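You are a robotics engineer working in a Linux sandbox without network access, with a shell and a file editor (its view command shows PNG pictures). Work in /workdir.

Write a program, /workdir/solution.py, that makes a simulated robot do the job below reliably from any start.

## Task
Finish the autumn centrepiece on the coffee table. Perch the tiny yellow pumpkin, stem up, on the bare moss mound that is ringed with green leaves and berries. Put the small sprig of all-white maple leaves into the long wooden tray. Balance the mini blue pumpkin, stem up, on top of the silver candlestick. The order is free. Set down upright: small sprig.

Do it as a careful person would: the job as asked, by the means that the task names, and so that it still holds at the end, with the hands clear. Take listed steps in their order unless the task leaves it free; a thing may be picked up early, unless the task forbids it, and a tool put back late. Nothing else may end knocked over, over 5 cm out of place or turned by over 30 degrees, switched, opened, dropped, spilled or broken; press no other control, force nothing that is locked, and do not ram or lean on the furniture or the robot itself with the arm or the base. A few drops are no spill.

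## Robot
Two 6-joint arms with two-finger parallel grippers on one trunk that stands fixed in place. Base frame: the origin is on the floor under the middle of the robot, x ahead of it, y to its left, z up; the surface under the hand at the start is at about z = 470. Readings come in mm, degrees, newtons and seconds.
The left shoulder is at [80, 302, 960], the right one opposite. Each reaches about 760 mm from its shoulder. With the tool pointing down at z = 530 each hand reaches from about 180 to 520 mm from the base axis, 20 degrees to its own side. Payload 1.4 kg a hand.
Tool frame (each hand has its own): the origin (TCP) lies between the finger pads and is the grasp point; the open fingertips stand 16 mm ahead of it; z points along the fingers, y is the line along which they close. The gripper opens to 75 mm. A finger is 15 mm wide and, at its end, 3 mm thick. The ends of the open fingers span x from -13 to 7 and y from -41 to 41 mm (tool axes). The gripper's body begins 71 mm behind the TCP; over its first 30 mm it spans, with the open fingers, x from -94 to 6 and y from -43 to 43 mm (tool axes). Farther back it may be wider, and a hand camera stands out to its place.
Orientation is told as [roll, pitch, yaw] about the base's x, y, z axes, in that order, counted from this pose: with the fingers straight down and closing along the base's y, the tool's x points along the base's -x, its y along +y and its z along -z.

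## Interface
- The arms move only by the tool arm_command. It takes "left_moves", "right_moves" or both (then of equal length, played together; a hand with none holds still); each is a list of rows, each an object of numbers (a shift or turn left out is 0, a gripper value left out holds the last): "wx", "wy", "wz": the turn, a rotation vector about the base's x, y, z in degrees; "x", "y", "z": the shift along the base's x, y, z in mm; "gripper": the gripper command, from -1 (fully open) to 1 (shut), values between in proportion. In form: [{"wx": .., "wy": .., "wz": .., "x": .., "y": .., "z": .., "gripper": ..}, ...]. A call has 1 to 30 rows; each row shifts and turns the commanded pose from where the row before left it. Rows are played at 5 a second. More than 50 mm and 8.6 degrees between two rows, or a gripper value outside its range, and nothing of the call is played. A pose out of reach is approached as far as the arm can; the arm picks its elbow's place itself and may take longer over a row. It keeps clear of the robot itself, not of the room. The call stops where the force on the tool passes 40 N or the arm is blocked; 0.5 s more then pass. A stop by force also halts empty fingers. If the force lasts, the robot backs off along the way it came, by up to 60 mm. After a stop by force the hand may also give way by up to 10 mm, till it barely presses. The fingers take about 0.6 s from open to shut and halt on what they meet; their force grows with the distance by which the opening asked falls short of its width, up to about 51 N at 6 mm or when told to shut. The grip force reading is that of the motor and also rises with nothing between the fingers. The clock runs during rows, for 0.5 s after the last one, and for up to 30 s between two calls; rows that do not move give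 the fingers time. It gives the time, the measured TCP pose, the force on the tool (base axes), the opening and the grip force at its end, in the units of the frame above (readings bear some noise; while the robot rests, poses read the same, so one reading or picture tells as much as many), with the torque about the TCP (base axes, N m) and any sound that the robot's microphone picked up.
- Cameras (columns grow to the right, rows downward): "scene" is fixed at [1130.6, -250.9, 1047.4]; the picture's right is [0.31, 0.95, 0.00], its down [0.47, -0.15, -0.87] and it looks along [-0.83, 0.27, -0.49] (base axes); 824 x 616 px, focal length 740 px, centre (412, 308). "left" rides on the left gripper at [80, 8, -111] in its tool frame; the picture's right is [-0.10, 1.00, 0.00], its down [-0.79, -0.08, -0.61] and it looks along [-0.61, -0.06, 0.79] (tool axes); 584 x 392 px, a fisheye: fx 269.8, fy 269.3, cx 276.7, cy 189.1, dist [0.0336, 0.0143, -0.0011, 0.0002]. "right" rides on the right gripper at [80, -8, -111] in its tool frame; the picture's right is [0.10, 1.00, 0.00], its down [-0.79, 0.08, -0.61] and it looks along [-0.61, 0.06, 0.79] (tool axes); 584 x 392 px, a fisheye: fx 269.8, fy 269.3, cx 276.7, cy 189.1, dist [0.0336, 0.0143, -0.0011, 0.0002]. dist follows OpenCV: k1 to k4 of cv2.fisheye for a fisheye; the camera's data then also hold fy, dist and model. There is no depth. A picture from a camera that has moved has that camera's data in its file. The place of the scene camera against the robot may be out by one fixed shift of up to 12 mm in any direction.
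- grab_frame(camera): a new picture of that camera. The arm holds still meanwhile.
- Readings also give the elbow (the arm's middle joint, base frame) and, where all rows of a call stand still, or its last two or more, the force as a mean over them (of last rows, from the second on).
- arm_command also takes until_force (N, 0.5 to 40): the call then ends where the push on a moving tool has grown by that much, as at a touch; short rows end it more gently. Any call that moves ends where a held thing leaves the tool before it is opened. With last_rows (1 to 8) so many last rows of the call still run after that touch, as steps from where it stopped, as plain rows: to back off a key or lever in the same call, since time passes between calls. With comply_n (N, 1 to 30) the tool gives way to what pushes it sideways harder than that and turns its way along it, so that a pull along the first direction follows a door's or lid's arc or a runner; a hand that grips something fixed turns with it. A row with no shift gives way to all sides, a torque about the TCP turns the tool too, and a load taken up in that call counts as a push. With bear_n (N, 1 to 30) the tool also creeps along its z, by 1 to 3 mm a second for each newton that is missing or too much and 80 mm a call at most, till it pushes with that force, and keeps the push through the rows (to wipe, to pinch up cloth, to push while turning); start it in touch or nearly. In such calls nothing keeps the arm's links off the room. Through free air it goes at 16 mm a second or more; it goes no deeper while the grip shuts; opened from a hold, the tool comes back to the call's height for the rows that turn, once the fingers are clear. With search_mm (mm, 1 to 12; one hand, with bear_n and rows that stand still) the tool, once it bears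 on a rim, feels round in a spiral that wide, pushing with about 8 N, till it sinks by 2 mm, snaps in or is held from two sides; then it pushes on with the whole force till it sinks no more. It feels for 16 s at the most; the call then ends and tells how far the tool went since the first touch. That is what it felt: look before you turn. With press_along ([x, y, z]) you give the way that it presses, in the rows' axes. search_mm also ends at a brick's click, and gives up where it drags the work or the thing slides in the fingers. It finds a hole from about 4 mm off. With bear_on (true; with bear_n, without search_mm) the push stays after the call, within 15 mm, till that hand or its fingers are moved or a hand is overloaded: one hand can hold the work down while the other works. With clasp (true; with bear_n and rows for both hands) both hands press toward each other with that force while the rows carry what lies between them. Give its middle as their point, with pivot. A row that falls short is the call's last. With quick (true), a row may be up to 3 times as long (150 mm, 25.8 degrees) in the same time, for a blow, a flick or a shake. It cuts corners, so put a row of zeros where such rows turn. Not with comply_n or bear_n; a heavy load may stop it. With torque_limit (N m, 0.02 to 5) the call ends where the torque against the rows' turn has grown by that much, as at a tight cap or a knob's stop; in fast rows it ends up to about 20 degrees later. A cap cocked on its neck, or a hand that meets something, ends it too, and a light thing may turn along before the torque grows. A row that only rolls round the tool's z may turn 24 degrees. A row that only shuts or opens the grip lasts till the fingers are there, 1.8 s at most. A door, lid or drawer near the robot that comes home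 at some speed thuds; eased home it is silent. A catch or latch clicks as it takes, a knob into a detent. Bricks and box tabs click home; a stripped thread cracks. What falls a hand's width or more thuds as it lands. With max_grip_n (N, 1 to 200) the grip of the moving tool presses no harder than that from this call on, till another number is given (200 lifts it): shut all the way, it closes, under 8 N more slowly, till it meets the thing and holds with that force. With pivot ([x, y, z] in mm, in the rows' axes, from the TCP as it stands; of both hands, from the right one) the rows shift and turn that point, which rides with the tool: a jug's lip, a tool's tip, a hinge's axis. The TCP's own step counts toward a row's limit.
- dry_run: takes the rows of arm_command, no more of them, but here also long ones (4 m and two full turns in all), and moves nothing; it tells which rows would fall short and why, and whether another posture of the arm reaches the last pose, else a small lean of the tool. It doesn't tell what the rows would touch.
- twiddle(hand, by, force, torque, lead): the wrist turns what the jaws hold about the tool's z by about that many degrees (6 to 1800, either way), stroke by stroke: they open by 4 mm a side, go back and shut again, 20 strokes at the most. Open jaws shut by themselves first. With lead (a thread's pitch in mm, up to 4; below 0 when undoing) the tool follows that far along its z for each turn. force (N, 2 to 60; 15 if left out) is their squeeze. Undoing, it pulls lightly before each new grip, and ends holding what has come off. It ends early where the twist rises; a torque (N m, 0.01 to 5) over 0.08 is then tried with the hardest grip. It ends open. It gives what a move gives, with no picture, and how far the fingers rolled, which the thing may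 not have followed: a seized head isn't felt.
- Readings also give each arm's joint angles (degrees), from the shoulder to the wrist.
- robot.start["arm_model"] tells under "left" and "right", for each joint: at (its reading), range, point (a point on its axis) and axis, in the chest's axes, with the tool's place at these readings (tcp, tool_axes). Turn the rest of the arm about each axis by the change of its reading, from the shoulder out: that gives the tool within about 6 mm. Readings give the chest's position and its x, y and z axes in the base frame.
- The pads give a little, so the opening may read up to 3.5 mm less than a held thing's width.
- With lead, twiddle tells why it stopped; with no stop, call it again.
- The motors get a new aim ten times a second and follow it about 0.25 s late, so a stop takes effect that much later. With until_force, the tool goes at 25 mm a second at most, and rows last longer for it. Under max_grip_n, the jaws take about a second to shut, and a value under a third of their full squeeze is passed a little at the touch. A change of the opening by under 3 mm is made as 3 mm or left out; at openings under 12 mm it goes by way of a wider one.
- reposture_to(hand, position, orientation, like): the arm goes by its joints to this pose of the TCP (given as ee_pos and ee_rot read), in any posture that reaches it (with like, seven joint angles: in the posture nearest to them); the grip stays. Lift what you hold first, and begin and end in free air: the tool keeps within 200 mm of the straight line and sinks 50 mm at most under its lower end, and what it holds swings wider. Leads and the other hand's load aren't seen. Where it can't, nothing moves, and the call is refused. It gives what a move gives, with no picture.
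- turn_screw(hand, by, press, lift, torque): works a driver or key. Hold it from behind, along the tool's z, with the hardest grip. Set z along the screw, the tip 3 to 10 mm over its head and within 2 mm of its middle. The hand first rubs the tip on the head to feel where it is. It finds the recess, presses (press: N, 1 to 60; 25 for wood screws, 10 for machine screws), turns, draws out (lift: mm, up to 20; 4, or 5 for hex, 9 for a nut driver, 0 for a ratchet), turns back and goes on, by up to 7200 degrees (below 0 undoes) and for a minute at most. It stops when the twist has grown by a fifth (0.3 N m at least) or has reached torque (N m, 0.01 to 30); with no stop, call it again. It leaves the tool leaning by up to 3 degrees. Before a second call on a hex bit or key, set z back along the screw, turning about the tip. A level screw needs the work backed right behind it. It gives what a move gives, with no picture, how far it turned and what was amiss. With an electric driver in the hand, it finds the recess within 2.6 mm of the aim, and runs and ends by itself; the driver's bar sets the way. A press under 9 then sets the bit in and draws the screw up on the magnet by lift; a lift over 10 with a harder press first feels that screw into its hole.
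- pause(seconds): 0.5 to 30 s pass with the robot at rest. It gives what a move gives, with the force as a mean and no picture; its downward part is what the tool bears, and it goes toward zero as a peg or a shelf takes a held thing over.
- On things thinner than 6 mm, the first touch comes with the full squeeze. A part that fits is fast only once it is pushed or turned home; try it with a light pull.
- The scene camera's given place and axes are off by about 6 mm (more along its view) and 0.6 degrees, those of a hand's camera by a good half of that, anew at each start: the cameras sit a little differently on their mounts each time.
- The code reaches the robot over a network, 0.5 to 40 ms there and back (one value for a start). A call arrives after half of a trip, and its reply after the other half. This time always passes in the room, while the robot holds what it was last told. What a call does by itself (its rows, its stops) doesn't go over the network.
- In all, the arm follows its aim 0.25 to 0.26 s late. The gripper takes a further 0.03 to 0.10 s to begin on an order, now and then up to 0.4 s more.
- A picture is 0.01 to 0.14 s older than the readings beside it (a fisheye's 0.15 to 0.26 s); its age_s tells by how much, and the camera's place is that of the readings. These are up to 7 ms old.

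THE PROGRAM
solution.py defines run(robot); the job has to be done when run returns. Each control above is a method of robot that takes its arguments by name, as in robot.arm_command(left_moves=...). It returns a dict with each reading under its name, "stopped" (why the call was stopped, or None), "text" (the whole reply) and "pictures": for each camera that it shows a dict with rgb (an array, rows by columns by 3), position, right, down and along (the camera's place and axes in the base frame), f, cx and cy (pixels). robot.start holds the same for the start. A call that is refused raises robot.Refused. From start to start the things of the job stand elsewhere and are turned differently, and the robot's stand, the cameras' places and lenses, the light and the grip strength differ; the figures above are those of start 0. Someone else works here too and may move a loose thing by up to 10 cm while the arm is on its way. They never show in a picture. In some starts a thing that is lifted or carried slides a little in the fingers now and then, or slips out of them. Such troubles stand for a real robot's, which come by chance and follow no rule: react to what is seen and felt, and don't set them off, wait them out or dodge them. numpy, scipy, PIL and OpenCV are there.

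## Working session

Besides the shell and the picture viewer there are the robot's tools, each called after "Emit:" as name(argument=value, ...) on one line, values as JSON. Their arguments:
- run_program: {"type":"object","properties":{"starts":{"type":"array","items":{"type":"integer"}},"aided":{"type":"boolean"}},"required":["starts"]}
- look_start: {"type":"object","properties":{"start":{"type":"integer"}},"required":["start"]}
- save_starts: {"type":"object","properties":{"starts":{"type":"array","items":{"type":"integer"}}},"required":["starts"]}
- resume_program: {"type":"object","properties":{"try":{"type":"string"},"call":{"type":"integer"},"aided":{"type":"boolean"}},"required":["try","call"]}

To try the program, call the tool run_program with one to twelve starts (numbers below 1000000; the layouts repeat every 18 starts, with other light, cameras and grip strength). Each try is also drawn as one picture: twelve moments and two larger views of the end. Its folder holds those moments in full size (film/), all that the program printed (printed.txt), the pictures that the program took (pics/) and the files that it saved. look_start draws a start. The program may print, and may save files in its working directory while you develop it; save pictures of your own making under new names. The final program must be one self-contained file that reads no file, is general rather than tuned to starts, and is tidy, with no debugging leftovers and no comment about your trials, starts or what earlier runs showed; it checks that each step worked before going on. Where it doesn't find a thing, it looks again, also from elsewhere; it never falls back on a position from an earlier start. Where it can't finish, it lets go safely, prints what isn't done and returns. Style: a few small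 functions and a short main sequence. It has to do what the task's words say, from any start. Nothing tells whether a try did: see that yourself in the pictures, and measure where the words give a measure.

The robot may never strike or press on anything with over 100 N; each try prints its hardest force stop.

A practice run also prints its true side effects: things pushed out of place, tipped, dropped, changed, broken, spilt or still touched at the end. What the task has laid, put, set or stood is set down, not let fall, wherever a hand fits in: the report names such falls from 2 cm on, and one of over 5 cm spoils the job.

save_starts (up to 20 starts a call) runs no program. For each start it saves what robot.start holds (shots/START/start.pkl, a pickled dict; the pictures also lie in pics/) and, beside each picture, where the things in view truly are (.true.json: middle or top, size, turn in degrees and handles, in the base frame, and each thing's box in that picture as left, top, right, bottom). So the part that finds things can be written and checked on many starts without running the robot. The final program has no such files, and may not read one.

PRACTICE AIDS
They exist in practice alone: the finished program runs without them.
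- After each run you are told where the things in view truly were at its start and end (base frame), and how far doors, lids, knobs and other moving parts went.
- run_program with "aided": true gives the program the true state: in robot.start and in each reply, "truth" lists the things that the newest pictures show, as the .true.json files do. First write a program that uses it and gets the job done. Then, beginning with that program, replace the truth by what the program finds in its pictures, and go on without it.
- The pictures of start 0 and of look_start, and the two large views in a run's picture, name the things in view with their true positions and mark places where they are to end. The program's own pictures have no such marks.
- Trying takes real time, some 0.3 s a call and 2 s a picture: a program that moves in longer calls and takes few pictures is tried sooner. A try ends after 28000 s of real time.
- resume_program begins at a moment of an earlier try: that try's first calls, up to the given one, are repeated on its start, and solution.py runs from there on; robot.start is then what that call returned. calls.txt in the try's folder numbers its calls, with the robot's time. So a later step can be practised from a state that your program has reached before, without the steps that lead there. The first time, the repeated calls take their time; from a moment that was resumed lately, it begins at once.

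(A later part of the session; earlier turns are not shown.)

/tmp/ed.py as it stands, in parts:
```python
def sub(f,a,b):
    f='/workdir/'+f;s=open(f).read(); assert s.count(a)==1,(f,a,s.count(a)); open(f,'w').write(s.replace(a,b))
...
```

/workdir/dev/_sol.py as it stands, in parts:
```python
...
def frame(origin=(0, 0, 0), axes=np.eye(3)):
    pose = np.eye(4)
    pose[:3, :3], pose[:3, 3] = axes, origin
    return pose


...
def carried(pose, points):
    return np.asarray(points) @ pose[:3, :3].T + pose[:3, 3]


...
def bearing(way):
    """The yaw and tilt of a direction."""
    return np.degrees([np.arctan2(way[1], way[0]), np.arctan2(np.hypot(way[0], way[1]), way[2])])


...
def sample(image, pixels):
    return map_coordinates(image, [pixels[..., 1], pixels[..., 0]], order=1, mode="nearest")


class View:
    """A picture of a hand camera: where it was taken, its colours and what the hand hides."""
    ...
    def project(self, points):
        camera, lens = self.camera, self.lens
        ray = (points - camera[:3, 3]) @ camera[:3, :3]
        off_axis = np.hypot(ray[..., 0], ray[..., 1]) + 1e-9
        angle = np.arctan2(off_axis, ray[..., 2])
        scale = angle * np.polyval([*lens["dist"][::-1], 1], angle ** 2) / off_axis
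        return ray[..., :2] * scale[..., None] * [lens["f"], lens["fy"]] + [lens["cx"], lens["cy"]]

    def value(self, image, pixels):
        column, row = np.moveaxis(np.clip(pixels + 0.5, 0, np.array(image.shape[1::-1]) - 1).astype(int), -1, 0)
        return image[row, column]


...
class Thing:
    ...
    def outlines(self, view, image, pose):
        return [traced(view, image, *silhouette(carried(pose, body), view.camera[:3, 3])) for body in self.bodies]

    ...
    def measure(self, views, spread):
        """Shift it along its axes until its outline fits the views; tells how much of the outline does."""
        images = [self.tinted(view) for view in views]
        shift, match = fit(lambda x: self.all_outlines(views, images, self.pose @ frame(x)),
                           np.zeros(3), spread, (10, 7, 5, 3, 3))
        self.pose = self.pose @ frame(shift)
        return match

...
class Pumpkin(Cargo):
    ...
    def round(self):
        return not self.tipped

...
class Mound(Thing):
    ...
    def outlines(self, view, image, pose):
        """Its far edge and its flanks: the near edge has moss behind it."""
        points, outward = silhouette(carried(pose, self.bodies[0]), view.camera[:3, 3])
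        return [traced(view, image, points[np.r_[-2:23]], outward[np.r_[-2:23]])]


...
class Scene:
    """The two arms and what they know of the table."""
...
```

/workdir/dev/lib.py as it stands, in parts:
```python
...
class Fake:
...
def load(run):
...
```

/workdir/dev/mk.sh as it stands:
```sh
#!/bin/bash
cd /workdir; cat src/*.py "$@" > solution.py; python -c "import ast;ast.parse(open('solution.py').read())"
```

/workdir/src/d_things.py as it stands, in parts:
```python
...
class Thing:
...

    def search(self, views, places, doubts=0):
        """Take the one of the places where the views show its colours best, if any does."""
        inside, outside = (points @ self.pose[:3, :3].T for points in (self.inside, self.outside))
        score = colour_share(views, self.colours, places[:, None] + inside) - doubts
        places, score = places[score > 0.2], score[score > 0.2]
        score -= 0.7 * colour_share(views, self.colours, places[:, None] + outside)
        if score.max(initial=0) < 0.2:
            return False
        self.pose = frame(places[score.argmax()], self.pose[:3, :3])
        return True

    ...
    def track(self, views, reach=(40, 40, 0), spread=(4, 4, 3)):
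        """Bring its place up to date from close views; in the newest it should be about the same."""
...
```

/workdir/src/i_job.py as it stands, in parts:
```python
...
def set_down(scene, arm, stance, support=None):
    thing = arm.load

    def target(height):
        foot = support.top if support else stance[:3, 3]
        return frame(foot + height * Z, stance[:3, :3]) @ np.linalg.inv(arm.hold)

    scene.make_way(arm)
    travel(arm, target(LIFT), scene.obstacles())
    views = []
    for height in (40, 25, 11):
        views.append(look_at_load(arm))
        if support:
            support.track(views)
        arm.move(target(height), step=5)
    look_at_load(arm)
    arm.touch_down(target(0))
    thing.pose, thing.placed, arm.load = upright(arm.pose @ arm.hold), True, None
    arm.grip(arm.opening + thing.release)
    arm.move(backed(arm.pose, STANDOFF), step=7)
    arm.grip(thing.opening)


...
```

```bash
cd /workdir; grep -n "mound\|TROUBLE\|planned\|sank" runs/026_start2032/notes.txt | cut -c1-200; cat dev/show.py
```

```text
6:26    moss mound True [522.  410.3 474.6] 0.80
8:26    planned white sprig left [0] cost 13 direct  1.8s
14:38    planned white sprig left [] cost 2 direct  0.3s
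17:54   sank [ -1.5   0.3 -11.2  -0.1   0.5   0.1] foot [504.9 273.6 477.6] [4.2, 0.7, -0.4] [  4.5  89.7  38.9  47.7 -20.2 -13.2]
19:58    planned yellow pumpkin left [1] cost 22 direct  0.3s
26:71    planned yellow pumpkin left [] cost 20 direct  0.0s
27:71 > set_down moss mound left
29:73   track moss mound [524.4 411.  477.3] moved [2.4 0.7 2.7] m 1.00 w 48.4
31:75   track moss mound [524.3 411.8 478.8] moved [-0.1  0.8  1.5] m 1.00 w 48.4
33:77   track moss mound [524.3 411.8 478.8] moved [0. 0. 0.] m 0.00 w 48.4
34:77 TROUBLE set_down the moss mound is not where it should be
42:105    moss mound True [523.2 411.4 474.1] 0.71
44:105    planned yellow pumpkin left [] cost 21 direct  0.0s
45:105 > set_down moss mound left
47:107   track moss mound [524.  412.9 477.4] moved [0.8 1.5 3.3] m 1.00 w 48.4
49:109   track moss mound [523.4 414.3 478.9] moved [-0.6  1.4  1.6] m 1.00 w 48.4
51:111   track moss mound [523.4 414.3 478.9] moved [0. 0. 0.] m 0.00 w 48.4
52:111 TROUBLE set_down the moss mound is not where it should be
61:139    moss mound True [522.2 411.4 475.4] 0.79
63:139    planned yellow pumpkin left [] cost 22 direct  0.0s
64:139 > set_down moss mound left
66:141   track moss mound [523.9 411.2 478. ] moved [ 1.7 -0.2  2.6] m 1.00 w 48.4
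68:143   track moss mound [524.  411.8 478.5] moved [0.1 0.6 0.5] m 1.00 w 48.4
70:145   track moss mound [524.  411.8 478.5] moved [0. 0. 0.] m 0.00 w 48.4
71:145 TROUBLE set_down the moss mound is not where it should be
81:173    moss mound True [521.2 410.8 474.6] 0.70
83:173    planned yellow pumpkin left [] cost 23 direct  0.0s
84:173 > set_down moss mound left
86:175   track moss mound [524.  411.7 477.5] moved [2.7 0.9 2.9] m 1.00 w 48.4
88:177   track moss mound [523.7 412.  478.6] moved [-0.3  0.3  1.1] m 1.00 w 48.4
90:179   track moss mound [523.8 412.1 478.5] moved [ 0.2  0.1 -0.1] m 0.88 w 48.4
93:188   sank [  0.7   0.5 -17.1   0.1  -0.5   0.1] foot [525.2 412.6 536.5] [10.5, 1.9, -4.2] [ 8.8 88.8 35.8 41.9 -0.1 69.8]
95:192    planned blue pumpkin left [0] cost 10 direct  0.7s
103:204    planned blue pumpkin left [] cost 3 direct  0.0s
113:221   sank [ -0.1  -1.3 -16.5   0.1   0.   -0.1] foot [227.5  25.8 611.1] [1.3, -1.0, 0.1] [-60.7  63.3  78.5  36.2   2.1   9.1]
122:254    moss mound True [523.8 412.1 478.5] 0.88
from lib import *
# show.py RUN [first call] [last call] : tracked views with model outlines
run=sys.argv[1];lo=int(sys.argv[2]) if len(sys.argv)>2 else 0;hi=int(sys.argv[3]) if len(sys.argv)>3 else 9999
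L=pickle.load(open(f'/workdir/runs/{run}/log.pkl','rb'));P=pickle.load(open(f'/workdir/runs/{run}/poses.pkl','rb'))
sc=Scene(Fake(L[0][2]));TH={t.name:t for t in(*sc.loose,sc.mound)};ims={}
for k,name,pose,hand,cam,free in P:
    if not lo<=k<=hi: continue
    c=L[k][1]['camera'];p=L[k][2]['pictures'][c];v=View.__new__(View);v.lens=p;v.camera=cam
    im=ims.setdefault(k,bright(p['rgb'],.6));fr=np.unpackbits(free)[:392*584].reshape(392,584)
    cv2.drawContours(im,cv2.findContours(fr,cv2.RETR_LIST,cv2.CHAIN_APPROX_NONE)[0],-1,(0,0,255),1)
    th=TH[name]
    for b in th.bodies: dots(im,v.project(silhouette(carried(pose,b),cam[:3,3])[0]),(255,0,0),.8)
    if th is sc.sprig: dots(im,v.project(carried(pose,th.LEAVES.reshape(-1,3))),(0,255,0),1.5);dots(im,v.project(carried(pose,[th.PINCH])),(255,0,255),2)
    cv2.putText(im,str(k),(5,20),0,.6,(255,255,0))
grid(list(ims.values()),3,'/workdir/pics/m.png')
```

```bash
cd /workdir/dev; python show.py 026_start2032 72 78
```

```text
(no output)
```

View /workdir/pics/m.png

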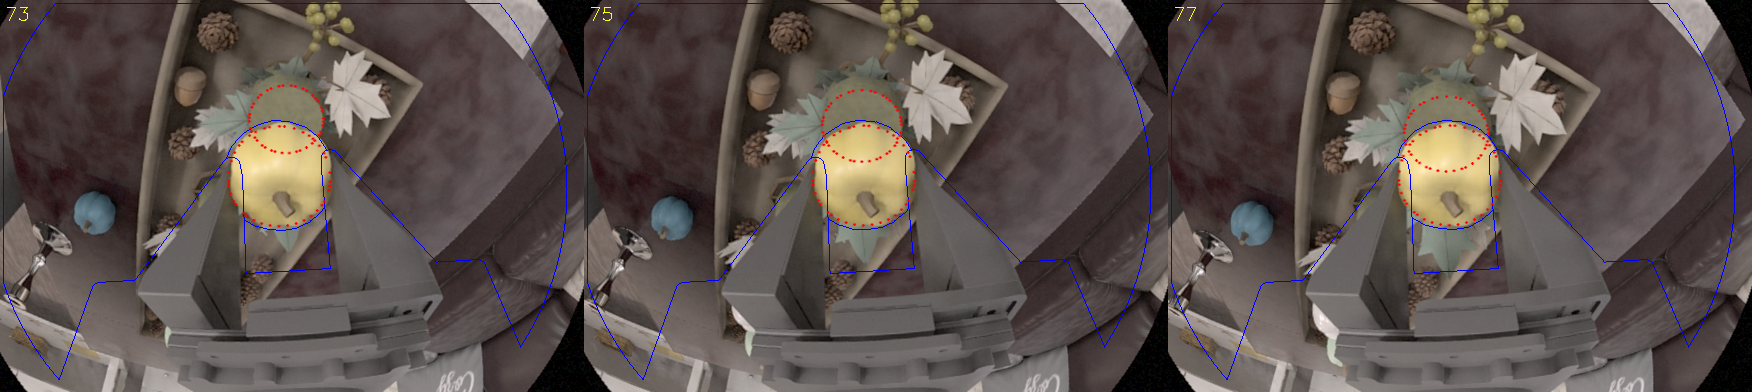

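```bash
cd /workdir/dev; cat lib.py | head -40; cat > t_outl.py <<'E'
from lib import *
import random
random.seed(1)
res={}
for d in sorted(glob.glob('/workdir/runs/02[3-6]_start*')):
    if not os.path.exists(d+'/poses.pkl') or '/024_' in d: continue
    L=pickle.load(open(d+'/log.pkl','rb'));P=pickle.load(open(d+'/poses.pkl','rb'))
    N=open(d+'/notes.txt').read().split('\n')
    bad={int(l.split()[0]) for l in N if 'TROUBLE' in l and 'not where' in l}
    sc=Scene(Fake(L[0][2]));TH={t.name:t for t in(*sc.loose,sc.mound)}
    for j,(k,name,pose,hand,cam,free) in enumerate(P):
        c=L[k][1]['camera'];p=L[k][2]['pictures'][c];v=View.__new__(View);v.lens=p;v.camera=cam;v.hand=hand;v.arm=sc.arms[c=='right']
        v.rgb=cv2.GaussianBlur(p['rgb']/v.arm.grey,(0,0),.8)
        v.free=np.unpackbits(free)[:392*584].reshape(392,584)
        th=TH[name]
        def m(pose):
            th.pose=pose.copy();th.measure([v],(4,4,3));return th.measure([v],np.divide((4,4,3),20))
        if k in bad and (j+1==len(P) or P[j+1][0]!=k): print(d[-14:],k,name,'failed track; outline only %.2f'%m(pose));continue
        a=random.uniform(0,7);r=random.uniform(35,90)
        res.setdefault(name,[]).append((m(pose),m(frame([r*np.cos(a),r*np.sin(a),0])@pose)))
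for n,r in res.items():
    r=np.array(r);print(n,len(r),'true',np.percentile(r[:,0],[0,1,5,50]).round(2),'false',np.percentile(r[:,1],[50,90,95,99,100]).round(2))
E
python t_outl.py
```

```text
import glob,pickle,sys,time
src=''.join(open(f).read() for f in sorted(glob.glob('/workdir/src/*.py')))
import os
if open('/workdir/dev/_sol.py').read()!=src:
    open(f'/tmp/_sol{os.getpid()}','w').write(src);os.system(f'cp /tmp/_sol{os.getpid()} /workdir/dev/_s{os.getpid()}; mv /workdir/dev/_s{os.getpid()} /workdir/dev/_sol.py')
from _sol import *
import _sol
from cam import bright,draw,grid
np.set_printoptions(precision=1,suppress=True,linewidth=200)
class Fake:
    def __init__(s,start): s.start=start
def dots(im,uv,col=(255,0,0),r=1):
    for u in uv:
        if np.isfinite(u).all() and abs(u).max()<3000: cv2.circle(im,tuple(np.round(u*16).astype(int)),int(r*16),col,-1,cv2.LINE_AA,4)
from kin import truth
def load(run):
    L=pickle.load(open(f'/workdir/runs/{run}/log.pkl','rb'));st=L[0][2];rb=Fake(st)
    arms={h:Arm(rb,h) for h in('left','right')};V=[];tr=[]
    for h in arms: V.append(View(arms[h],st['pictures'][h]))
    for n,kw,r in L[1:]:
        if n=='arm_command':
            for h in arms:
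                if h+'_moves' in kw: arms[h].reading=r
        if n=='grab_frame' and kw['camera'] in arms:
            v=View(arms[kw['camera']],r['pictures'][kw['camera']]);v.truth={t['name']:t for t in r.get('truth',[])};v.width=v.arm.opening;V.append(v)
    return list(arms.values()),V,L
/023_start2002 59 yellow pumpkin failed track; outline only 0.57
/023_start2003 78 moss mound failed track; outline only 0.80
/023_start2006 99 blue pumpkin failed track; outline only 0.40
/023_start2009 29 white sprig failed track; outline only 0.44
/023_start2010 31 white sprig failed track; outline only 0.50
/026_start2024 29 white sprig failed track; outline only 0.40
/026_start2032 77 moss mound failed track; outline only 0.00
/026_start2032 111 moss mound failed track; outline only 0.00
/026_start2032 145 moss mound failed track; outline only 0.00
yellow pumpkin 251 true [0.6 0.7 0.8 0.9] false [0.5 0.7 0.7 0.8 0.8]
moss mound 79 true [0.8 0.8 0.8 0.8] false [0.6 0.7 0.8 0.9 1. ]
blue pumpkin 240 true [0.4 0.5 0.6 0.8] false [0.5 0.7 0.7 0.7 0.8]
candlestick 72 true [0.7 0.7 0.7 0.9] false [0.6 0.7 0.7 0.8 0.8]
white sprig 115 true [0.5 0.5 0.7 0.8] false [0.5 0.6 0.6 0.6 0.7]
```

```bash
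cd /workdir/dev; cat > t_seen.py <<'E'
from lib import *
for d in sorted(glob.glob('/workdir/runs/02[3-6]_start*')):
    if not os.path.exists(d+'/poses.pkl') or '/024_' in d: continue
    L=pickle.load(open(d+'/log.pkl','rb'));P=pickle.load(open(d+'/poses.pkl','rb'))
    sc=Scene(Fake(L[0][2]));TH={t.name:t for t in(*sc.loose,sc.mound)};out={}
    for j,(k,name,pose,hand,cam,free) in enumerate(P):
        if name not in('moss mound','candlestick'): continue
        c=L[k][1]['camera'];p=L[k][2]['pictures'][c];v=View.__new__(View);v.lens=p;v.camera=cam;v.hand=hand
        v.free=np.unpackbits(free)[:392*584].reshape(392,584);th=TH[name]
        n=sum((sample(m,px)>0).sum() for _,m,px,_ in th.outlines(v,None,pose))
        out.setdefault(name,[]).append((int(n),round(float(v.value(v.free,v.project(carried(pose,th.inside))).mean()),2)))
        if name=='moss mound': tilt=bearing(-hand[:3,2])[1]
    print(d[-8:],'%.0f'%tilt,*out.values())
E
python t_seen.py; grep -n "mound\|TROUBLE" ../runs/023_start2003/notes.txt; python show.py 023_start2003 74 80
```

```text
tart2000 26 [(25, 1.0), (25, 1.0), (17, 0.75)] [(74, 1.0), (68, 0.84), (63, 0.77)]
tart2001 19 [(22, 1.0), (19, 0.85), (14, 0.65)] [(72, 0.91), (69, 0.86), (63, 0.77)]
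tart2002 28 [(25, 1.0), (25, 1.0), (20, 0.85)] [(76, 1.0), (68, 0.84), (62, 0.77)]
tart2003 26 [(25, 1.0), (25, 1.0), (25, 1.0), (25, 1.0), (16, 0.65)] [(69, 1.0), (67, 0.82), (63, 0.77)]
tart2004 38 [(25, 1.0), (25, 1.0), (25, 1.0)] [(72, 0.93), (66, 0.82), (62, 0.75)]
tart2005 33 [(25, 1.0), (25, 1.0), (23, 1.0)] [(72, 0.93), (66, 0.82), (63, 0.77)]
tart2006 27 [(25, 1.0), (25, 1.0), (20, 0.85)] [(41, 0.48), (25, 0.32), (24, 0.32)]
tart2007 51 [(25, 1.0), (25, 1.0), (25, 1.0)] [(63, 0.77), (61, 0.84), (57, 0.73)]
tart2008 28 [(25, 1.0), (25, 1.0), (22, 1.0)] [(74, 0.95), (65, 0.82), (62, 0.75)]
tart2009 12 [(16, 0.75), (16, 0.75), (13, 0.65)] [(77, 1.0), (68, 0.84), (63, 0.77)]
tart2010 27 [(25, 1.0), (25, 1.0), (18, 0.8)] [(68, 0.91), (65, 0.8), (60, 0.73)]
tart2011 27 [(25, 1.0), (25, 1.0), (18, 0.75)] [(71, 0.95), (67, 0.84), (62, 0.77)]
tart2022 37 [(25, 1.0), (25, 1.0), (25, 1.0)] [(71, 0.95), (63, 0.77), (61, 0.77)]
tart2023 33 [(25, 1.0), (25, 1.0), (23, 1.0)] [(71, 0.89), (61, 0.75), (63, 0.77)]
tart2024 27 [(25, 1.0), (25, 1.0), (19, 0.8)] [(66, 0.82), (59, 0.73), (55, 0.66)]
tart2025 51 [(25, 1.0), (25, 1.0), (25, 1.0)] [(61, 0.75), (59, 0.77), (53, 0.66)]
tart2026 27 [(25, 1.0), (25, 1.0), (18, 0.8)] [(75, 1.0), (66, 0.82), (62, 0.75)]
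tart2027 12 [(16, 0.75), (15, 0.75), (13, 0.6)] [(71, 0.93), (67, 0.84), (62, 0.77)]
tart2028 27 [(25, 1.0), (25, 1.0), (18, 0.8)] [(74, 0.98), (67, 0.82), (65, 0.8)]
tart2029 27 [(25, 1.0), (25, 1.0), (18, 0.75)] [(74, 0.98), (70, 0.86), (61, 0.75)]
tart2030 38 [(25, 1.0), (25, 1.0), (25, 1.0)] [(70, 1.0), (68, 0.84), (62, 0.75)]
tart2031 33 [(25, 1.0), (25, 1.0), (22, 1.0)] [(73, 0.95), (64, 0.8), (63, 0.77)]
tart2032 0 [(11, 0.6), (10, 0.5), (7, 0.45), (13, 0.65), (8, 0.5), (7, 0.4), (11, 0.65), (10, 0.55), (7, 0.45), (10, 0.55), (9, 0.5), (8, 0.45)] [(33, 0.36), (25, 0.36), (33, 0.36)]
tart2033 20 [(25, 1.0), (20, 1.0), (16, 0.75)] [(73, 0.95), (69, 0.86), (65, 0.8)]
6:27    moss mound True [527.2  28.2 471.4] 0.68
28:74 > set_down moss mound left
30:76   track moss mound [524.   28.7 473.8] moved [-3.1  0.6  2.4] m 0.76 w 48.4
32:78   track moss mound [524.   28.7 473.8] moved [0. 0. 0.] m 0.24 w 48.4
33:78 TROUBLE set_down the moss mound is not where it should be
42:106    moss mound True [526.9  29.3 471.9] 0.68
45:106 > set_down moss mound left
47:108   track moss mound [522.8  27.5 473.9] moved [-4.  -1.8  2. ] m 0.76 w 47.2
50:110   track moss mound [522.5  27.2 474.2] moved [-0.4 -0.3  0.2] m 0.80 w 47.2
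52:112   track moss mound [521.9  27.6 474.5] moved [-0.5  0.4  0.3] m 0.75 w 47.2
85:185    moss mound True [521.9  27.6 474.5] 0.75
```

View /workdir/pics/m.png

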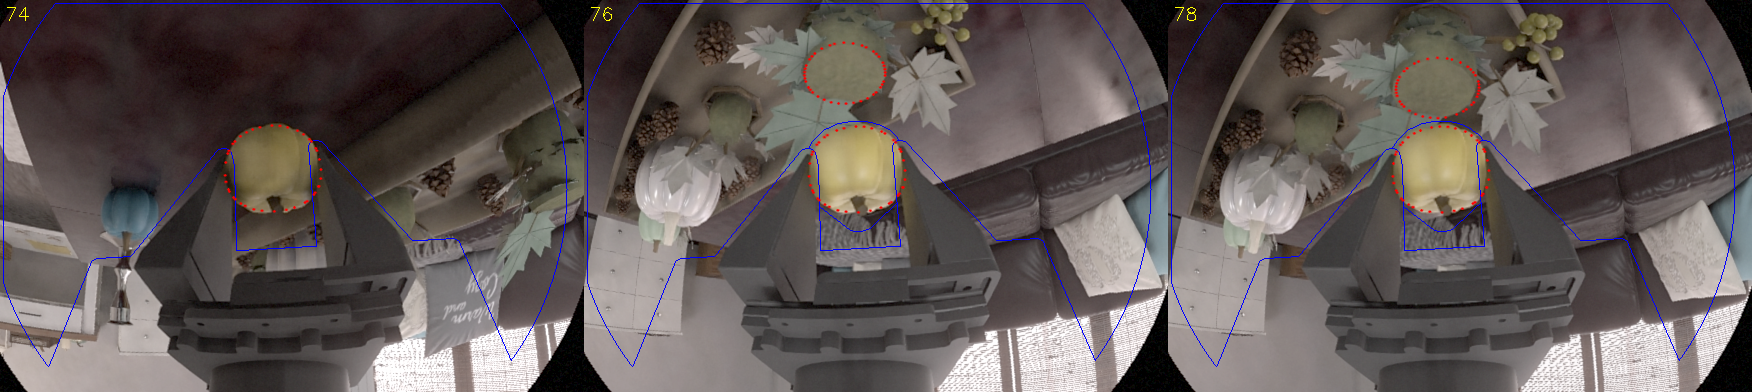

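```bash
cd /workdir/dev; cat > t_x.py <<'E'
from lib import *
d='/workdir/runs/023_start2003'
L=pickle.load(open(d+'/log.pkl','rb'));P=pickle.load(open(d+'/poses.pkl','rb'))
sc=Scene(Fake(L[0][2]));TH={t.name:t for t in(*sc.loose,sc.mound)}
for j,(k,name,pose,hand,cam,free) in enumerate(P):
    if name not in('moss mound','yellow pumpkin') or k<70: continue
    c=L[k][1]['camera'];p=L[k][2]['pictures'][c];v=View.__new__(View);v.lens=p;v.camera=cam;v.hand=hand;v.arm=sc.arms[c=='right']
    v.rgb=cv2.GaussianBlur(p['rgb']/v.arm.grey,(0,0),.8)
    v.free=np.unpackbits(free)[:392*584].reshape(392,584);th=TH[name];th.pose=pose.copy()
    m=th.measure([v],(4,4,.1)) if name=='moss mound' else 0
    print(k,name,th.place,round(m,2),hand[:3,3],(np.linalg.inv(hand)@pose)[:3,3],p.get('age_s'))
E
python t_x.py; sed -n 20,50p ../runs/023_start2003/notes.txt; grep -h "moss mound with" ../runs/023_start2003/*.txt | head -3 | cut -c1-300
```

```text
70 yellow pumpkin [ 345.2 -103.5  467. ] 0 [341.2 -97.2 490.4] [ 4.  -1.1 24.2] 0.255
74 yellow pumpkin [ 346.4 -100.4  488.6] 0 [342.4 -96.7 513.1] [ 6.   0.7 24.3] 0.238
76 yellow pumpkin [529.6  30.7 592.6] 0 [524.4  32.8 616.5] [ 5.8  0.7 23.8] 0.247
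76 moss mound [524.   28.8 473.8] 0.76 [524.4  32.8 616.5] [ 62.5  -5.1 128.2] 0.247
78 yellow pumpkin [524.3  28.4 580.4] 0 [519.3  30.7 604.3] [ 5.8  0.6 23.8] 0.235
78 moss mound [522.3  26.7 473.8] 0.76 [519.3  30.7 604.3] [ 53.8   0.7 119. ] 0.235
108 yellow pumpkin [528.7  32.9 590.7] 0 [521.9  32.7 616.9] [ 6.8  3.5 25.9] 0.245
108 moss mound [522.7  27.6 473.9] 0.76 [521.9  32.7 616.9] [ 61.9  -4.9 128.8] 0.245
110 yellow pumpkin [529.   27.3 582. ] 0 [521.8  27.2 608.3] [ 6.9  3.6 26.1] 0.259
110 moss mound [522.2  27.1 474.2] 0.8 [521.8  27.2 608.3] [ 62.2  -0.5 118.8] 0.259
112 yellow pumpkin [520.1  29.4 561.6] 0 [513.5  29.  588.3] [ 7.   3.7 26.3] 0.253
112 moss mound [520.4  28.4 474.5] 0.88 [513.5  29.  588.3] [ 43.5   2.5 105.4] 0.253
114 yellow pumpkin [527.4  24.6 553.5] 0 [520.4  24.5 580.1] [ 7.1  3.6 26.3] 0.241
126 yellow pumpkin [523.8  25.1 540.3] 0 [482.9  48.1 632.9] [ -2.6   0.8 103.8] 0.228
59    planned yellow pumpkin left [4] cost 10 direct  0.5s
59 > pick_up yellow pumpkin
64   track yellow pumpkin [ 344.8 -104.4  467.3] moved [-1.  -0.8 -1.3] m 1.00 w 64.0
66   track yellow pumpkin [ 345.1 -103.9  467.3] moved [ 0.3  0.5 -0. ] m 0.93 w 64.0
68   track yellow pumpkin [ 345.1 -103.7  467.1] moved [-0.   0.1 -0.2] m 0.93 w 64.0
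70   track yellow pumpkin [ 345.2 -103.5  467. ] moved [ 0.1  0.2 -0.2] m 0.78 w 64.0
74   track yellow pumpkin [ 346.4 -100.4  488.6] moved [0.9 0.8 0.1] m 0.74 w 48.4
74    planned yellow pumpkin left [] cost 9 direct  0.0s
74 > set_down moss mound left
76   track yellow pumpkin [529.6  30.7 592.6] moved [0.  0.  0.6] m 0.91 w 48.4
76   track moss mound [524.   28.7 473.8] moved [-3.1  0.6  2.4] m 0.76 w 48.4
78   track yellow pumpkin [524.3  28.4 580.4] moved [-0.1 -0.1  0. ] m 0.91 w 48.4
78   track moss mound [524.   28.7 473.8] moved [0. 0. 0.] m 0.24 w 48.4
78 TROUBLE set_down the moss mound is not where it should be
78 > back_off left
79 > back_off right
84    off by 6.3 {} 17
106 > understand
106    white sprig True [ 518.3 -128.2  472. ] 0.50
106    yellow pumpkin True [524.3  28.4 580.4] 0.91
106    blue pumpkin True [ 285.4 -263.4  472.4] 1.00
106    candlestick True [ 297.  -457.5  470.5] 0.79
106    moss mound True [526.9  29.3 471.9] 0.68
106   tray [ 521.5 -248.9  469. ] [array([ 1. ,  1.9, -2.3,  4.6, -0.4, -1.8]), array([ 0.6, -1.3,  2.1, -1.4, -0.6,  0.2])]
106    planned yellow pumpkin left [] cost 10 direct  0.0s
106 > set_down moss mound left
108   track yellow pumpkin [528.7  32.9 590.7] moved [ 1.5  2.6 -2.4] m 0.56 w 47.2
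108   track moss mound [522.8  27.5 473.9] moved [-4.  -1.8  2. ] m 0.76 w 47.2
109    off by 6.0 {'tolerance': 12} 3
110   track yellow pumpkin [529.   27.3 582. ] moved [ 0.   0.1 -0.2] m 0.60 w 47.2
110   track moss mound [522.5  27.2 474.2] moved [-0.4 -0.3  0.2] m 0.80 w 47.2
```

```bash
cd /workdir; PYTHONPATH=/tmp python - <<'E'
from ed import *
sub('src/d_things.py','''    def search(self, views, places, doubts=0):
        """Take the one''','''    def in_sight(self, view):
        """Whether the view leaves enough of its outline free to measure it."""
        return sum(sample(mask, pixels).sum() for _, mask, pixels, _ in self.outlines(view, None, self.pose)) >= 10

    def search(self, views, places, doubts=0):
        """Take the one''')
sub('src/i_job.py','''        if support:
            support.track(views)''','''        if support and support.in_sight(views[-1]):
            support.track(views)''')
E
cat dev/drop.py; ls runs | awk -F_ '{print $1}' | uniq -c | tail -15
```

```text
_DROPPED = set()
_RNG = np.random.default_rng(int(_time.time() * 1000) % 2 ** 31)
_travel = travel
def travel(arm, goal, obstacles):
    if arm.load and arm.load.name not in _DROPPED and (True):
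        _DROPPED.add(arm.load.name)
        cmd = arm.command
        def c(rows, **o):
            del arm.command
            k = int(len(rows) * (_RNG.uniform(0.25, 0.5) if "blue" not in arm.load.name else _RNG.uniform(0.4, 0.8)))
            note('INJECT', arm.load.name, k, len(rows))
            cmd(rows[:k] + [{**rows[k], 'gripper': 1 - 2 * (arm.opening + 6) / 75}, rows[min(k + 1, len(rows) - 1)], {}, {'gripper': 1}, {}, {}, {}, {}], **o)
        arm.command = c
    _travel(arm, goal, obstacles)
      2 010
      8 012
      9 014
     10 015
      6 016
     12 017
      6 018
      4 019
      6 020
      4 021
      4 022
     12 023
     12 024
      2 025
     10 026
```

```bash
cd /workdir; dev/mk.sh dev/tap.py dev/drop.py
```

```text
(no output)
```

Emit:
run_program(starts=[2032,2034,2035,2036], aided=true)

```text
start 2032: the program ran to its end; ended at 582 s after 304 calls; force stops 0; side effects: none; picture: runs/027_start2032/film.png
truly, at the start (base frame, mm): tiny yellow pumpkin middle [245.0, 371.0, 494.0], turned 65.0 degrees; moss mound with leaves and berries middle [529.0, 414.0, 538.0], turned -90.0 degrees; white leaf pick middle [344.0, 351.0, 530.0], turned 78.0 degrees; centre tray top [531.0, 130.0, 478.0], turned -90.0 degrees; mini pumpkin middle [353.0, 173.0, 500.0], turned 36.0 degrees; candlestick middle [237.0, 25.0, 540.0], turned -50.0 degrees; pine cone middle [451.0, 86.0, 497.0], turned -40.0 degrees; pine cone middle [462.0, 44.0, 502.0], turned 10.0 degrees; small mint pumpkin middle [529.0, -3.0, 567.0], turned -90.0 degrees; pine cone middle [465.0, -55.0, 502.0], turned 60.0 degrees; pine cone middle [452.0, 159.0, 499.0], turned -90.0 degrees; pearl pumpkin middle [519.0, 119.0, 548.0], turned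 -90.0 degrees; large acorn middle [454.0, -117.0, 491.0], turned 127.0 degrees; pine cone middle [465.0, 200.0, 502.0], turned -40.0 degrees; low moss mound with white leaves middle [539.0, -1.0, 541.0], turned -90.0 degrees; pine cone middle [461.0, 443.0, 502.0], turned 160.0 degrees
truly, at the end (base frame, mm): tiny yellow pumpkin middle [525.0, 396.0, 568.0], turned 133.0 degrees; moss mound with leaves and berries middle [529.0, 411.0, 538.0], turned -86.0 degrees; white leaf pick middle [514.0, 269.0, 538.0], turned 2.0 degrees; centre tray top [531.0, 130.0, 478.0], turned -90.0 degrees; mini pumpkin middle [237.0, 26.0, 640.0], turned -23.0 degrees; candlestick middle [237.0, 25.0, 540.0], turned -50.0 degrees; pine cone middle [461.0, 443.0, 502.0], turned 160.0 degrees; large acorn middle [450.0, 384.0, 491.0], turned 53.0 degrees; pine cone middle [462.0, 330.0, 502.0], turned -90.0 degrees; pine cone middle [607.0, 447.0, 502.0], turned 50.0 degrees; pine cone middle [465.0, 200.0, 502.0], turned -40.0 degrees
Trouble: the white sprig slipped out of the fingers.
Trouble: the yellow pumpkin slipped out of the fingers.
Trouble: the yellow pumpkin had fallen over and has to be looked at again.
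Trouble: the blue pumpkin slipped out of the fingers.

start 2034: the program ran to its end; ended at 600 s after 328 calls; force stops 0; side effects: white leaf pick was dropped, not set down; mini blue was dropped, not set down; yellow pumpkin was dropped, not set down; picture: runs/027_start2034/film.png
truly, at the start (base frame, mm): tiny yellow pumpkin middle [322.0, 397.0, 494.0], turned 176.0 degrees; moss mound with leaves and berries middle [463.0, 269.0, 538.0], turned -90.0 degrees; white leaf pick middle [293.0, 188.0, 530.0], turned 100.0 degrees; mini pumpkin middle [299.0, 9.0, 500.0], turned -13.0 degrees; candlestick middle [291.0, -251.0, 540.0], turned -171.0 degrees; pine cone middle [395.0, 298.0, 502.0], turned 160.0 degrees; large acorn middle [384.0, 239.0, 491.0], turned 53.0 degrees; pine cone middle [396.0, 185.0, 502.0], turned -90.0 degrees; small mint pumpkin middle [463.0, -148.0, 567.0], turned -90.0 degrees; pearl pumpkin middle [453.0, -25.0, 548.0], turned -90.0 degrees; pine cone middle [385.0, -59.0, 497.0], turned -40.0 degrees; pine cone middle [396.0, -100.0, 502.0], turned 10.0 degrees; pine cone middle [386.0, 14.0, 499.0], turned -90.0 degrees; pine cone middle [399.0, 55.0, 502.0], turned -40.0 degrees; pine cone middle [540.0, 302.0, 502.0], turned 50.0 degrees; pine cone middle [539.0, 195.0, 502.0], turned 0.0 degrees
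truly, at the end (base frame, mm): tiny yellow pumpkin middle [468.0, 266.0, 568.0], turned 141.0 degrees; moss mound with leaves and berries middle [464.0, 268.0, 538.0], turned -88.0 degrees; white leaf pick middle [466.0, 127.0, 538.0], turned 52.0 degrees; mini pumpkin middle [290.0, -255.0, 640.0], turned 50.0 degrees; candlestick middle [291.0, -251.0, 540.0], turned -171.0 degrees; pine cone middle [395.0, 298.0, 502.0], turned 160.0 degrees; pine cone middle [404.0, -320.0, 502.0], turned 110.0 degrees; large acorn middle [384.0, 239.0, 491.0], turned 53.0 degrees; large acorn middle [388.0, -262.0, 491.0], turned 127.0 degrees; pine cone middle [540.0, 302.0, 502.0], turned 50.0 degrees; pine cone middle [532.0, -324.0, 502.0], turned -50.0 degrees; pine cone middle [396.0, 185.0, 502.0], turned -90.0 degrees; pine cone middle [399.0, -200.0, 502.0], turned 60.0 degrees
Trouble: the white sprig slipped out of the fingers.
Trouble: the yellow pumpkin is not where it should be.
Trouble: the yellow pumpkin slipped out of the fingers.
Trouble: the blue pumpkin slipped out of the fingers.

start 2035: the program ran to its end; ended at 760 s after 382 calls; force stops 0; side effects: yellow pumpkin tipped; picture: runs/027_start2035/film.png
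truly, at the start (base frame, mm): tiny yellow pumpkin middle [307.0, 287.0, 494.0], turned -11.0 degrees; moss mound with leaves and berries middle [579.0, 272.0, 538.0], turned -90.0 degrees; white leaf pick middle [388.0, 111.0, 530.0], turned -97.0 degrees; mini pumpkin middle [411.0, -27.0, 500.0], turned 39.0 degrees; candlestick middle [347.0, -208.0, 540.0], turned 23.0 degrees; small mint pumpkin middle [579.0, -145.0, 567.0], turned -90.0 degrees; pine cone middle [512.0, -97.0, 502.0], turned 10.0 degrees; pine cone middle [501.0, -56.0, 497.0], turned -40.0 degrees; pine cone middle [511.0, 301.0, 502.0], turned 160.0 degrees; pearl pumpkin middle [569.0, -22.0, 548.0], turned -90.0 degrees; large acorn middle [500.0, 242.0, 491.0], turned 53.0 degrees; pine cone middle [502.0, 17.0, 499.0], turned -90.0 degrees; pine cone middle [515.0, -197.0, 502.0], turned 60.0 degrees; pine cone middle [512.0, 188.0, 502.0], turned -90.0 degrees; pine cone middle [515.0, 58.0, 502.0], turned -40.0 degrees; low moss mound with white leaves middle [589.0, -143.0, 541.0], turned -90.0 degrees
truly, at the end (base frame, mm): tiny yellow pumpkin middle [283.0, -63.0, 494.0], turned 18.0 degrees; moss mound with leaves and berries middle [579.0, 272.0, 538.0], turned -90.0 degrees; white leaf pick middle [292.0, 147.0, 530.0], turned 179.0 degrees; mini pumpkin middle [411.0, -27.0, 500.0], turned 39.0 degrees; candlestick middle [347.0, -208.0, 540.0], turned 23.0 degrees; pine cone middle [520.0, -317.0, 502.0], turned 110.0 degrees; pine cone middle [511.0, 301.0, 502.0], turned 160.0 degrees; large acorn middle [504.0, -259.0, 491.0], turned 127.0 degrees; large acorn middle [500.0, 242.0, 491.0], turned 53.0 degrees
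Trouble: the white sprig slipped out of the fingers.
Trouble: the white sprig had fallen over and has to be looked at again.
Trouble: the left arm did not get where it was sent.
Trouble: the yellow pumpkin slipped out of the fingers.
Trouble: there is no free way for the left arm.
Trouble: there is no free way for the left arm.
Trouble: there is no free way for the left arm.
Trouble: there is no free way for the left arm.
Trouble: there is no free way for the left arm.
Trouble: there is no free way for the left arm.
Not done: the blue pumpkin is not on the candlestick.
Not done: the white sprig is not in the tray.
Not done: the yellow pumpkin is not on the moss mound.

start 2036: the program ran to its end; ended at 764 s after 393 calls; force stops 0; side effects: white leaf pick tipped; white leaf pick is still touched; picture: runs/027_start2036/film.png
truly, at the start (base frame, mm): tiny yellow pumpkin middle [456.0, 236.0, 494.0], turned -114.0 degrees; moss mound with leaves and berries middle [579.0, 108.0, 538.0], turned -90.0 degrees; white leaf pick middle [358.0, -64.0, 530.0], turned -35.0 degrees; centre tray top [581.0, -176.0, 478.0], turned -90.0 degrees; mini pumpkin middle [422.0, -177.0, 500.0], turned -101.0 degrees; candlestick middle [332.0, -339.0, 540.0], turned 20.0 degrees; small mint pumpkin middle [579.0, -309.0, 567.0], turned -90.0 degrees; pearl pumpkin middle [569.0, -187.0, 548.0], turned -90.0 degrees; pine cone middle [512.0, -262.0, 502.0], turned 10.0 degrees; pine cone middle [501.0, -220.0, 497.0], turned -40.0 degrees; pine cone middle [511.0, 137.0, 502.0], turned 160.0 degrees; large acorn middle [500.0, 78.0, 491.0], turned 53.0 degrees; pine cone middle [502.0, -147.0, 499.0], turned -90.0 degrees; pine cone middle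 [515.0, -361.0, 502.0], turned 60.0 degrees; pine cone middle [512.0, 24.0, 502.0], turned -90.0 degrees; low moss mound with white leaves middle [589.0, -307.0, 541.0], turned -90.0 degrees
truly, at the end (base frame, mm): tiny yellow pumpkin middle [456.0, 236.0, 494.0], turned -114.0 degrees; moss mound with leaves and berries middle [579.0, 108.0, 538.0], turned -90.0 degrees; white leaf pick middle [249.0, 488.0, 831.0], turned 105.0 degrees; centre tray top [581.0, -176.0, 478.0], turned -90.0 degrees; mini pumpkin middle [327.0, -339.0, 640.0], turned -136.0 degrees; candlestick middle [332.0, -339.0, 540.0], turned 20.0 degrees; large acorn middle [504.0, -423.0, 491.0], turned 127.0 degrees; pine cone middle [520.0, -481.0, 502.0], turned 110.0 degrees; pine cone middle [515.0, -361.0, 502.0], turned 60.0 degrees; small mint pumpkin middle [579.0, -309.0, 567.0], turned -90.0 degrees; pine cone middle [512.0, -262.0, 502.0], turned 10.0 degrees; low moss mound with white leaves middle [589.0, -307.0, 541.0], turned -90.0 degrees; pine cone middle [501.0, -220.0, 497.0], turned -40.0 degrees
Trouble: the white sprig slipped out of the fingers.
Trouble: the left arm did not get where it was sent.
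Trouble: the white sprig had fallen over and has to be looked at again.
Trouble: the yellow pumpkin is not where it should be.
Trouble: the yellow pumpkin is not where it should be.
Trouble: the yellow pumpkin is not where it should be.
Trouble: the blue pumpkin slipped out of the fingers.
Trouble: the white sprig was not found.
Trouble: the white sprig was not found.
Trouble: the white sprig was not found.
Not done: the yellow pumpkin is not on the moss mound.
Not done: the white sprig is not in the tray.
```

```bash
cd /workdir; grep -v "track\|tray \[" runs/027_start2035/notes.txt | cut -c1-170 | sed -n 5,110p
```

```text
26    yellow pumpkin True [303.5 283.2 471.6] 0.84
26    blue pumpkin True [405.6 -31.3 469. ] 0.85
26    candlestick True [ 340.5 -212.4  469.6] 0.84
26    moss mound True [581.2 259.6 475.5] 0.77
26    planned white sprig left [4] cost 8 direct  1.9s
26 > pick_up white sprig
41    planned white sprig left [] cost 1 direct  0.3s
41 > set_down left
41 INJECT white sprig 12 25
42    off by 78.6 {} 24
42 TROUBLE set_down the white sprig slipped out of the fingers
42 > back_off left
44    off by 10.1 {} 5
44 > back_off right
71 > understand
71    white sprig True [408.9 111.3 506.1] 0.76 TIPPED [156. 105.]
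71    yellow pumpkin True [303.4 280.9 473.9] 0.87
71    blue pumpkin True [405.6 -31.8 469.9] 0.78
71    candlestick True [ 339.4 -212.   470.7] 0.71
71    moss mound True [582.9 258.9 474.6] 0.70
71    planned white sprig left [10] cost 7 direct TIPPED 0.3s
71 > pick_up white sprig
83    planned white sprig left [] cost 7 direct TIPPED 0.1s
83 > set_down left
91 > touch_down left
97   sank [-5.9  8.3 -9.3  1.1  0.7  0.1] foot [289.4 167.9 484.8] [0.0, -2.8, -2.4] [-50.1 101.8  51.   44.8  26.5  36.4]
99    off by 9.1 {'tolerance': 12} 11
100 > back_off left
101    off by 6.3 {} 10
101 > back_off right
115    off by 5.1 {} 21
117    off by 5.6 {} 14
124    off by 5.4 {} 13
126    off by 7.1 {} 12
128    off by 6.5 {} 21
129 > understand
129    white sprig True [298.8 141.9 492.7] 0.59 TIPPED [168. 105.]
129    yellow pumpkin True [303.7 283.8 470.7] 0.81
129    blue pumpkin True [405.2 -30.6 468.1] 0.93
129    candlestick True [ 340.3 -211.8  469.2] 0.82
129    moss mound True [581.9 260.2 474.1] 0.80
129    planned white sprig left [7] cost 24 RELAY TIPPED 4.3s
129 > pick_up white sprig
135    off by 33.0 {'tolerance': 12} 5
135 TROUBLE pick_up the left arm did not get where it was sent
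135 > back_off left
136    off by 24.4 {} 12
136 > back_off right
138    off by 7.2 {} 26
139    off by 5.2 {} 8
163 > understand
163    white sprig True [298.9 140.5 493.2] 0.51 TIPPED [168. 105.]
163    yellow pumpkin True [302.7 282.9 471.8] 0.88
163    blue pumpkin True [405.4 -31.5 469.1] 0.90
163    candlestick True [ 340.2 -211.7  469.8] 0.80
163    moss mound True [582.3 259.7 474.3] 0.76
163    planned yellow pumpkin left [3] cost 13 direct  0.3s
163 > pick_up yellow pumpkin
177    planned yellow pumpkin left [] cost 11 direct  0.0s
177 > set_down moss mound left
177 INJECT yellow pumpkin 12 31
178 SOUND ['heard: thud']
178    off by 180.7 {} 30
178 TROUBLE set_down the yellow pumpkin slipped out of the fingers
178 > back_off left
180    off by 7.4 {} 8
180 > back_off right
182    off by 6.2 {} 16
207 > understand
207    white sprig True [294.5 136.4 491.7] 0.55 TIPPED [162.  90.]
207    yellow pumpkin True [372.4 312.1 496.2] 0.69 TIPPED [170.9  87.2]
207    blue pumpkin True [405.7 -31.9 469.8] 0.78
207    candlestick True [ 339.4 -212.   471.3] 0.68
207    moss mound True [582.5 258.7 475.4] 0.65
207    planned yellow pumpkin left [8] cost 14 direct TIPPED 0.2s
207 > pick_up yellow pumpkin
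221    planned yellow pumpkin left [] cost 13 direct TIPPED 0.1s
221 > set_down moss mound left
221 TROUBLE set_down there is no free way for the left arm
221 > back_off left
222 > back_off right
235    off by 6.5 {} 21
249 > understand
249    white sprig True [280.9 144.4 470.4] 0.79
249    yellow pumpkin True [379.7 313.1 521.1] 0.70 TIPPED [170.8  87.2]
249    blue pumpkin True [405.1 -30.6 468.1] 0.96
249    candlestick True [ 340.4 -212.1  469.1] 0.81
249    moss mound True [581.3 260.1 474.6] 0.81
249    planned yellow pumpkin left [] cost 16 direct TIPPED 0.1s
249 > set_down moss mound left
249 TROUBLE set_down there is no free way for the left arm
249 > back_off left
250 > back_off right
259    off by 5.1 {} 11
276    off by 6.1 {} 21
277 > understand
277    white sprig True [280.8 143.4 471.7] 0.79
277    yellow pumpkin True [379.7 313.1 521.1] 0.70 TIPPED [170.8  87.2]
277    blue pumpkin True [405.5 -31.3 468.8] 0.90
277    candlestick True [ 340.1 -211.7  469.9] 0.78
277    moss mound True [582.8 259.7 474. ] 0.78
277    planned yellow pumpkin left [] cost 16 direct TIPPED 0.1s
277 > set_down moss mound left
277 TROUBLE set_down there is no free way for the left arm
277 > back_off left
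278 > back_off right
```

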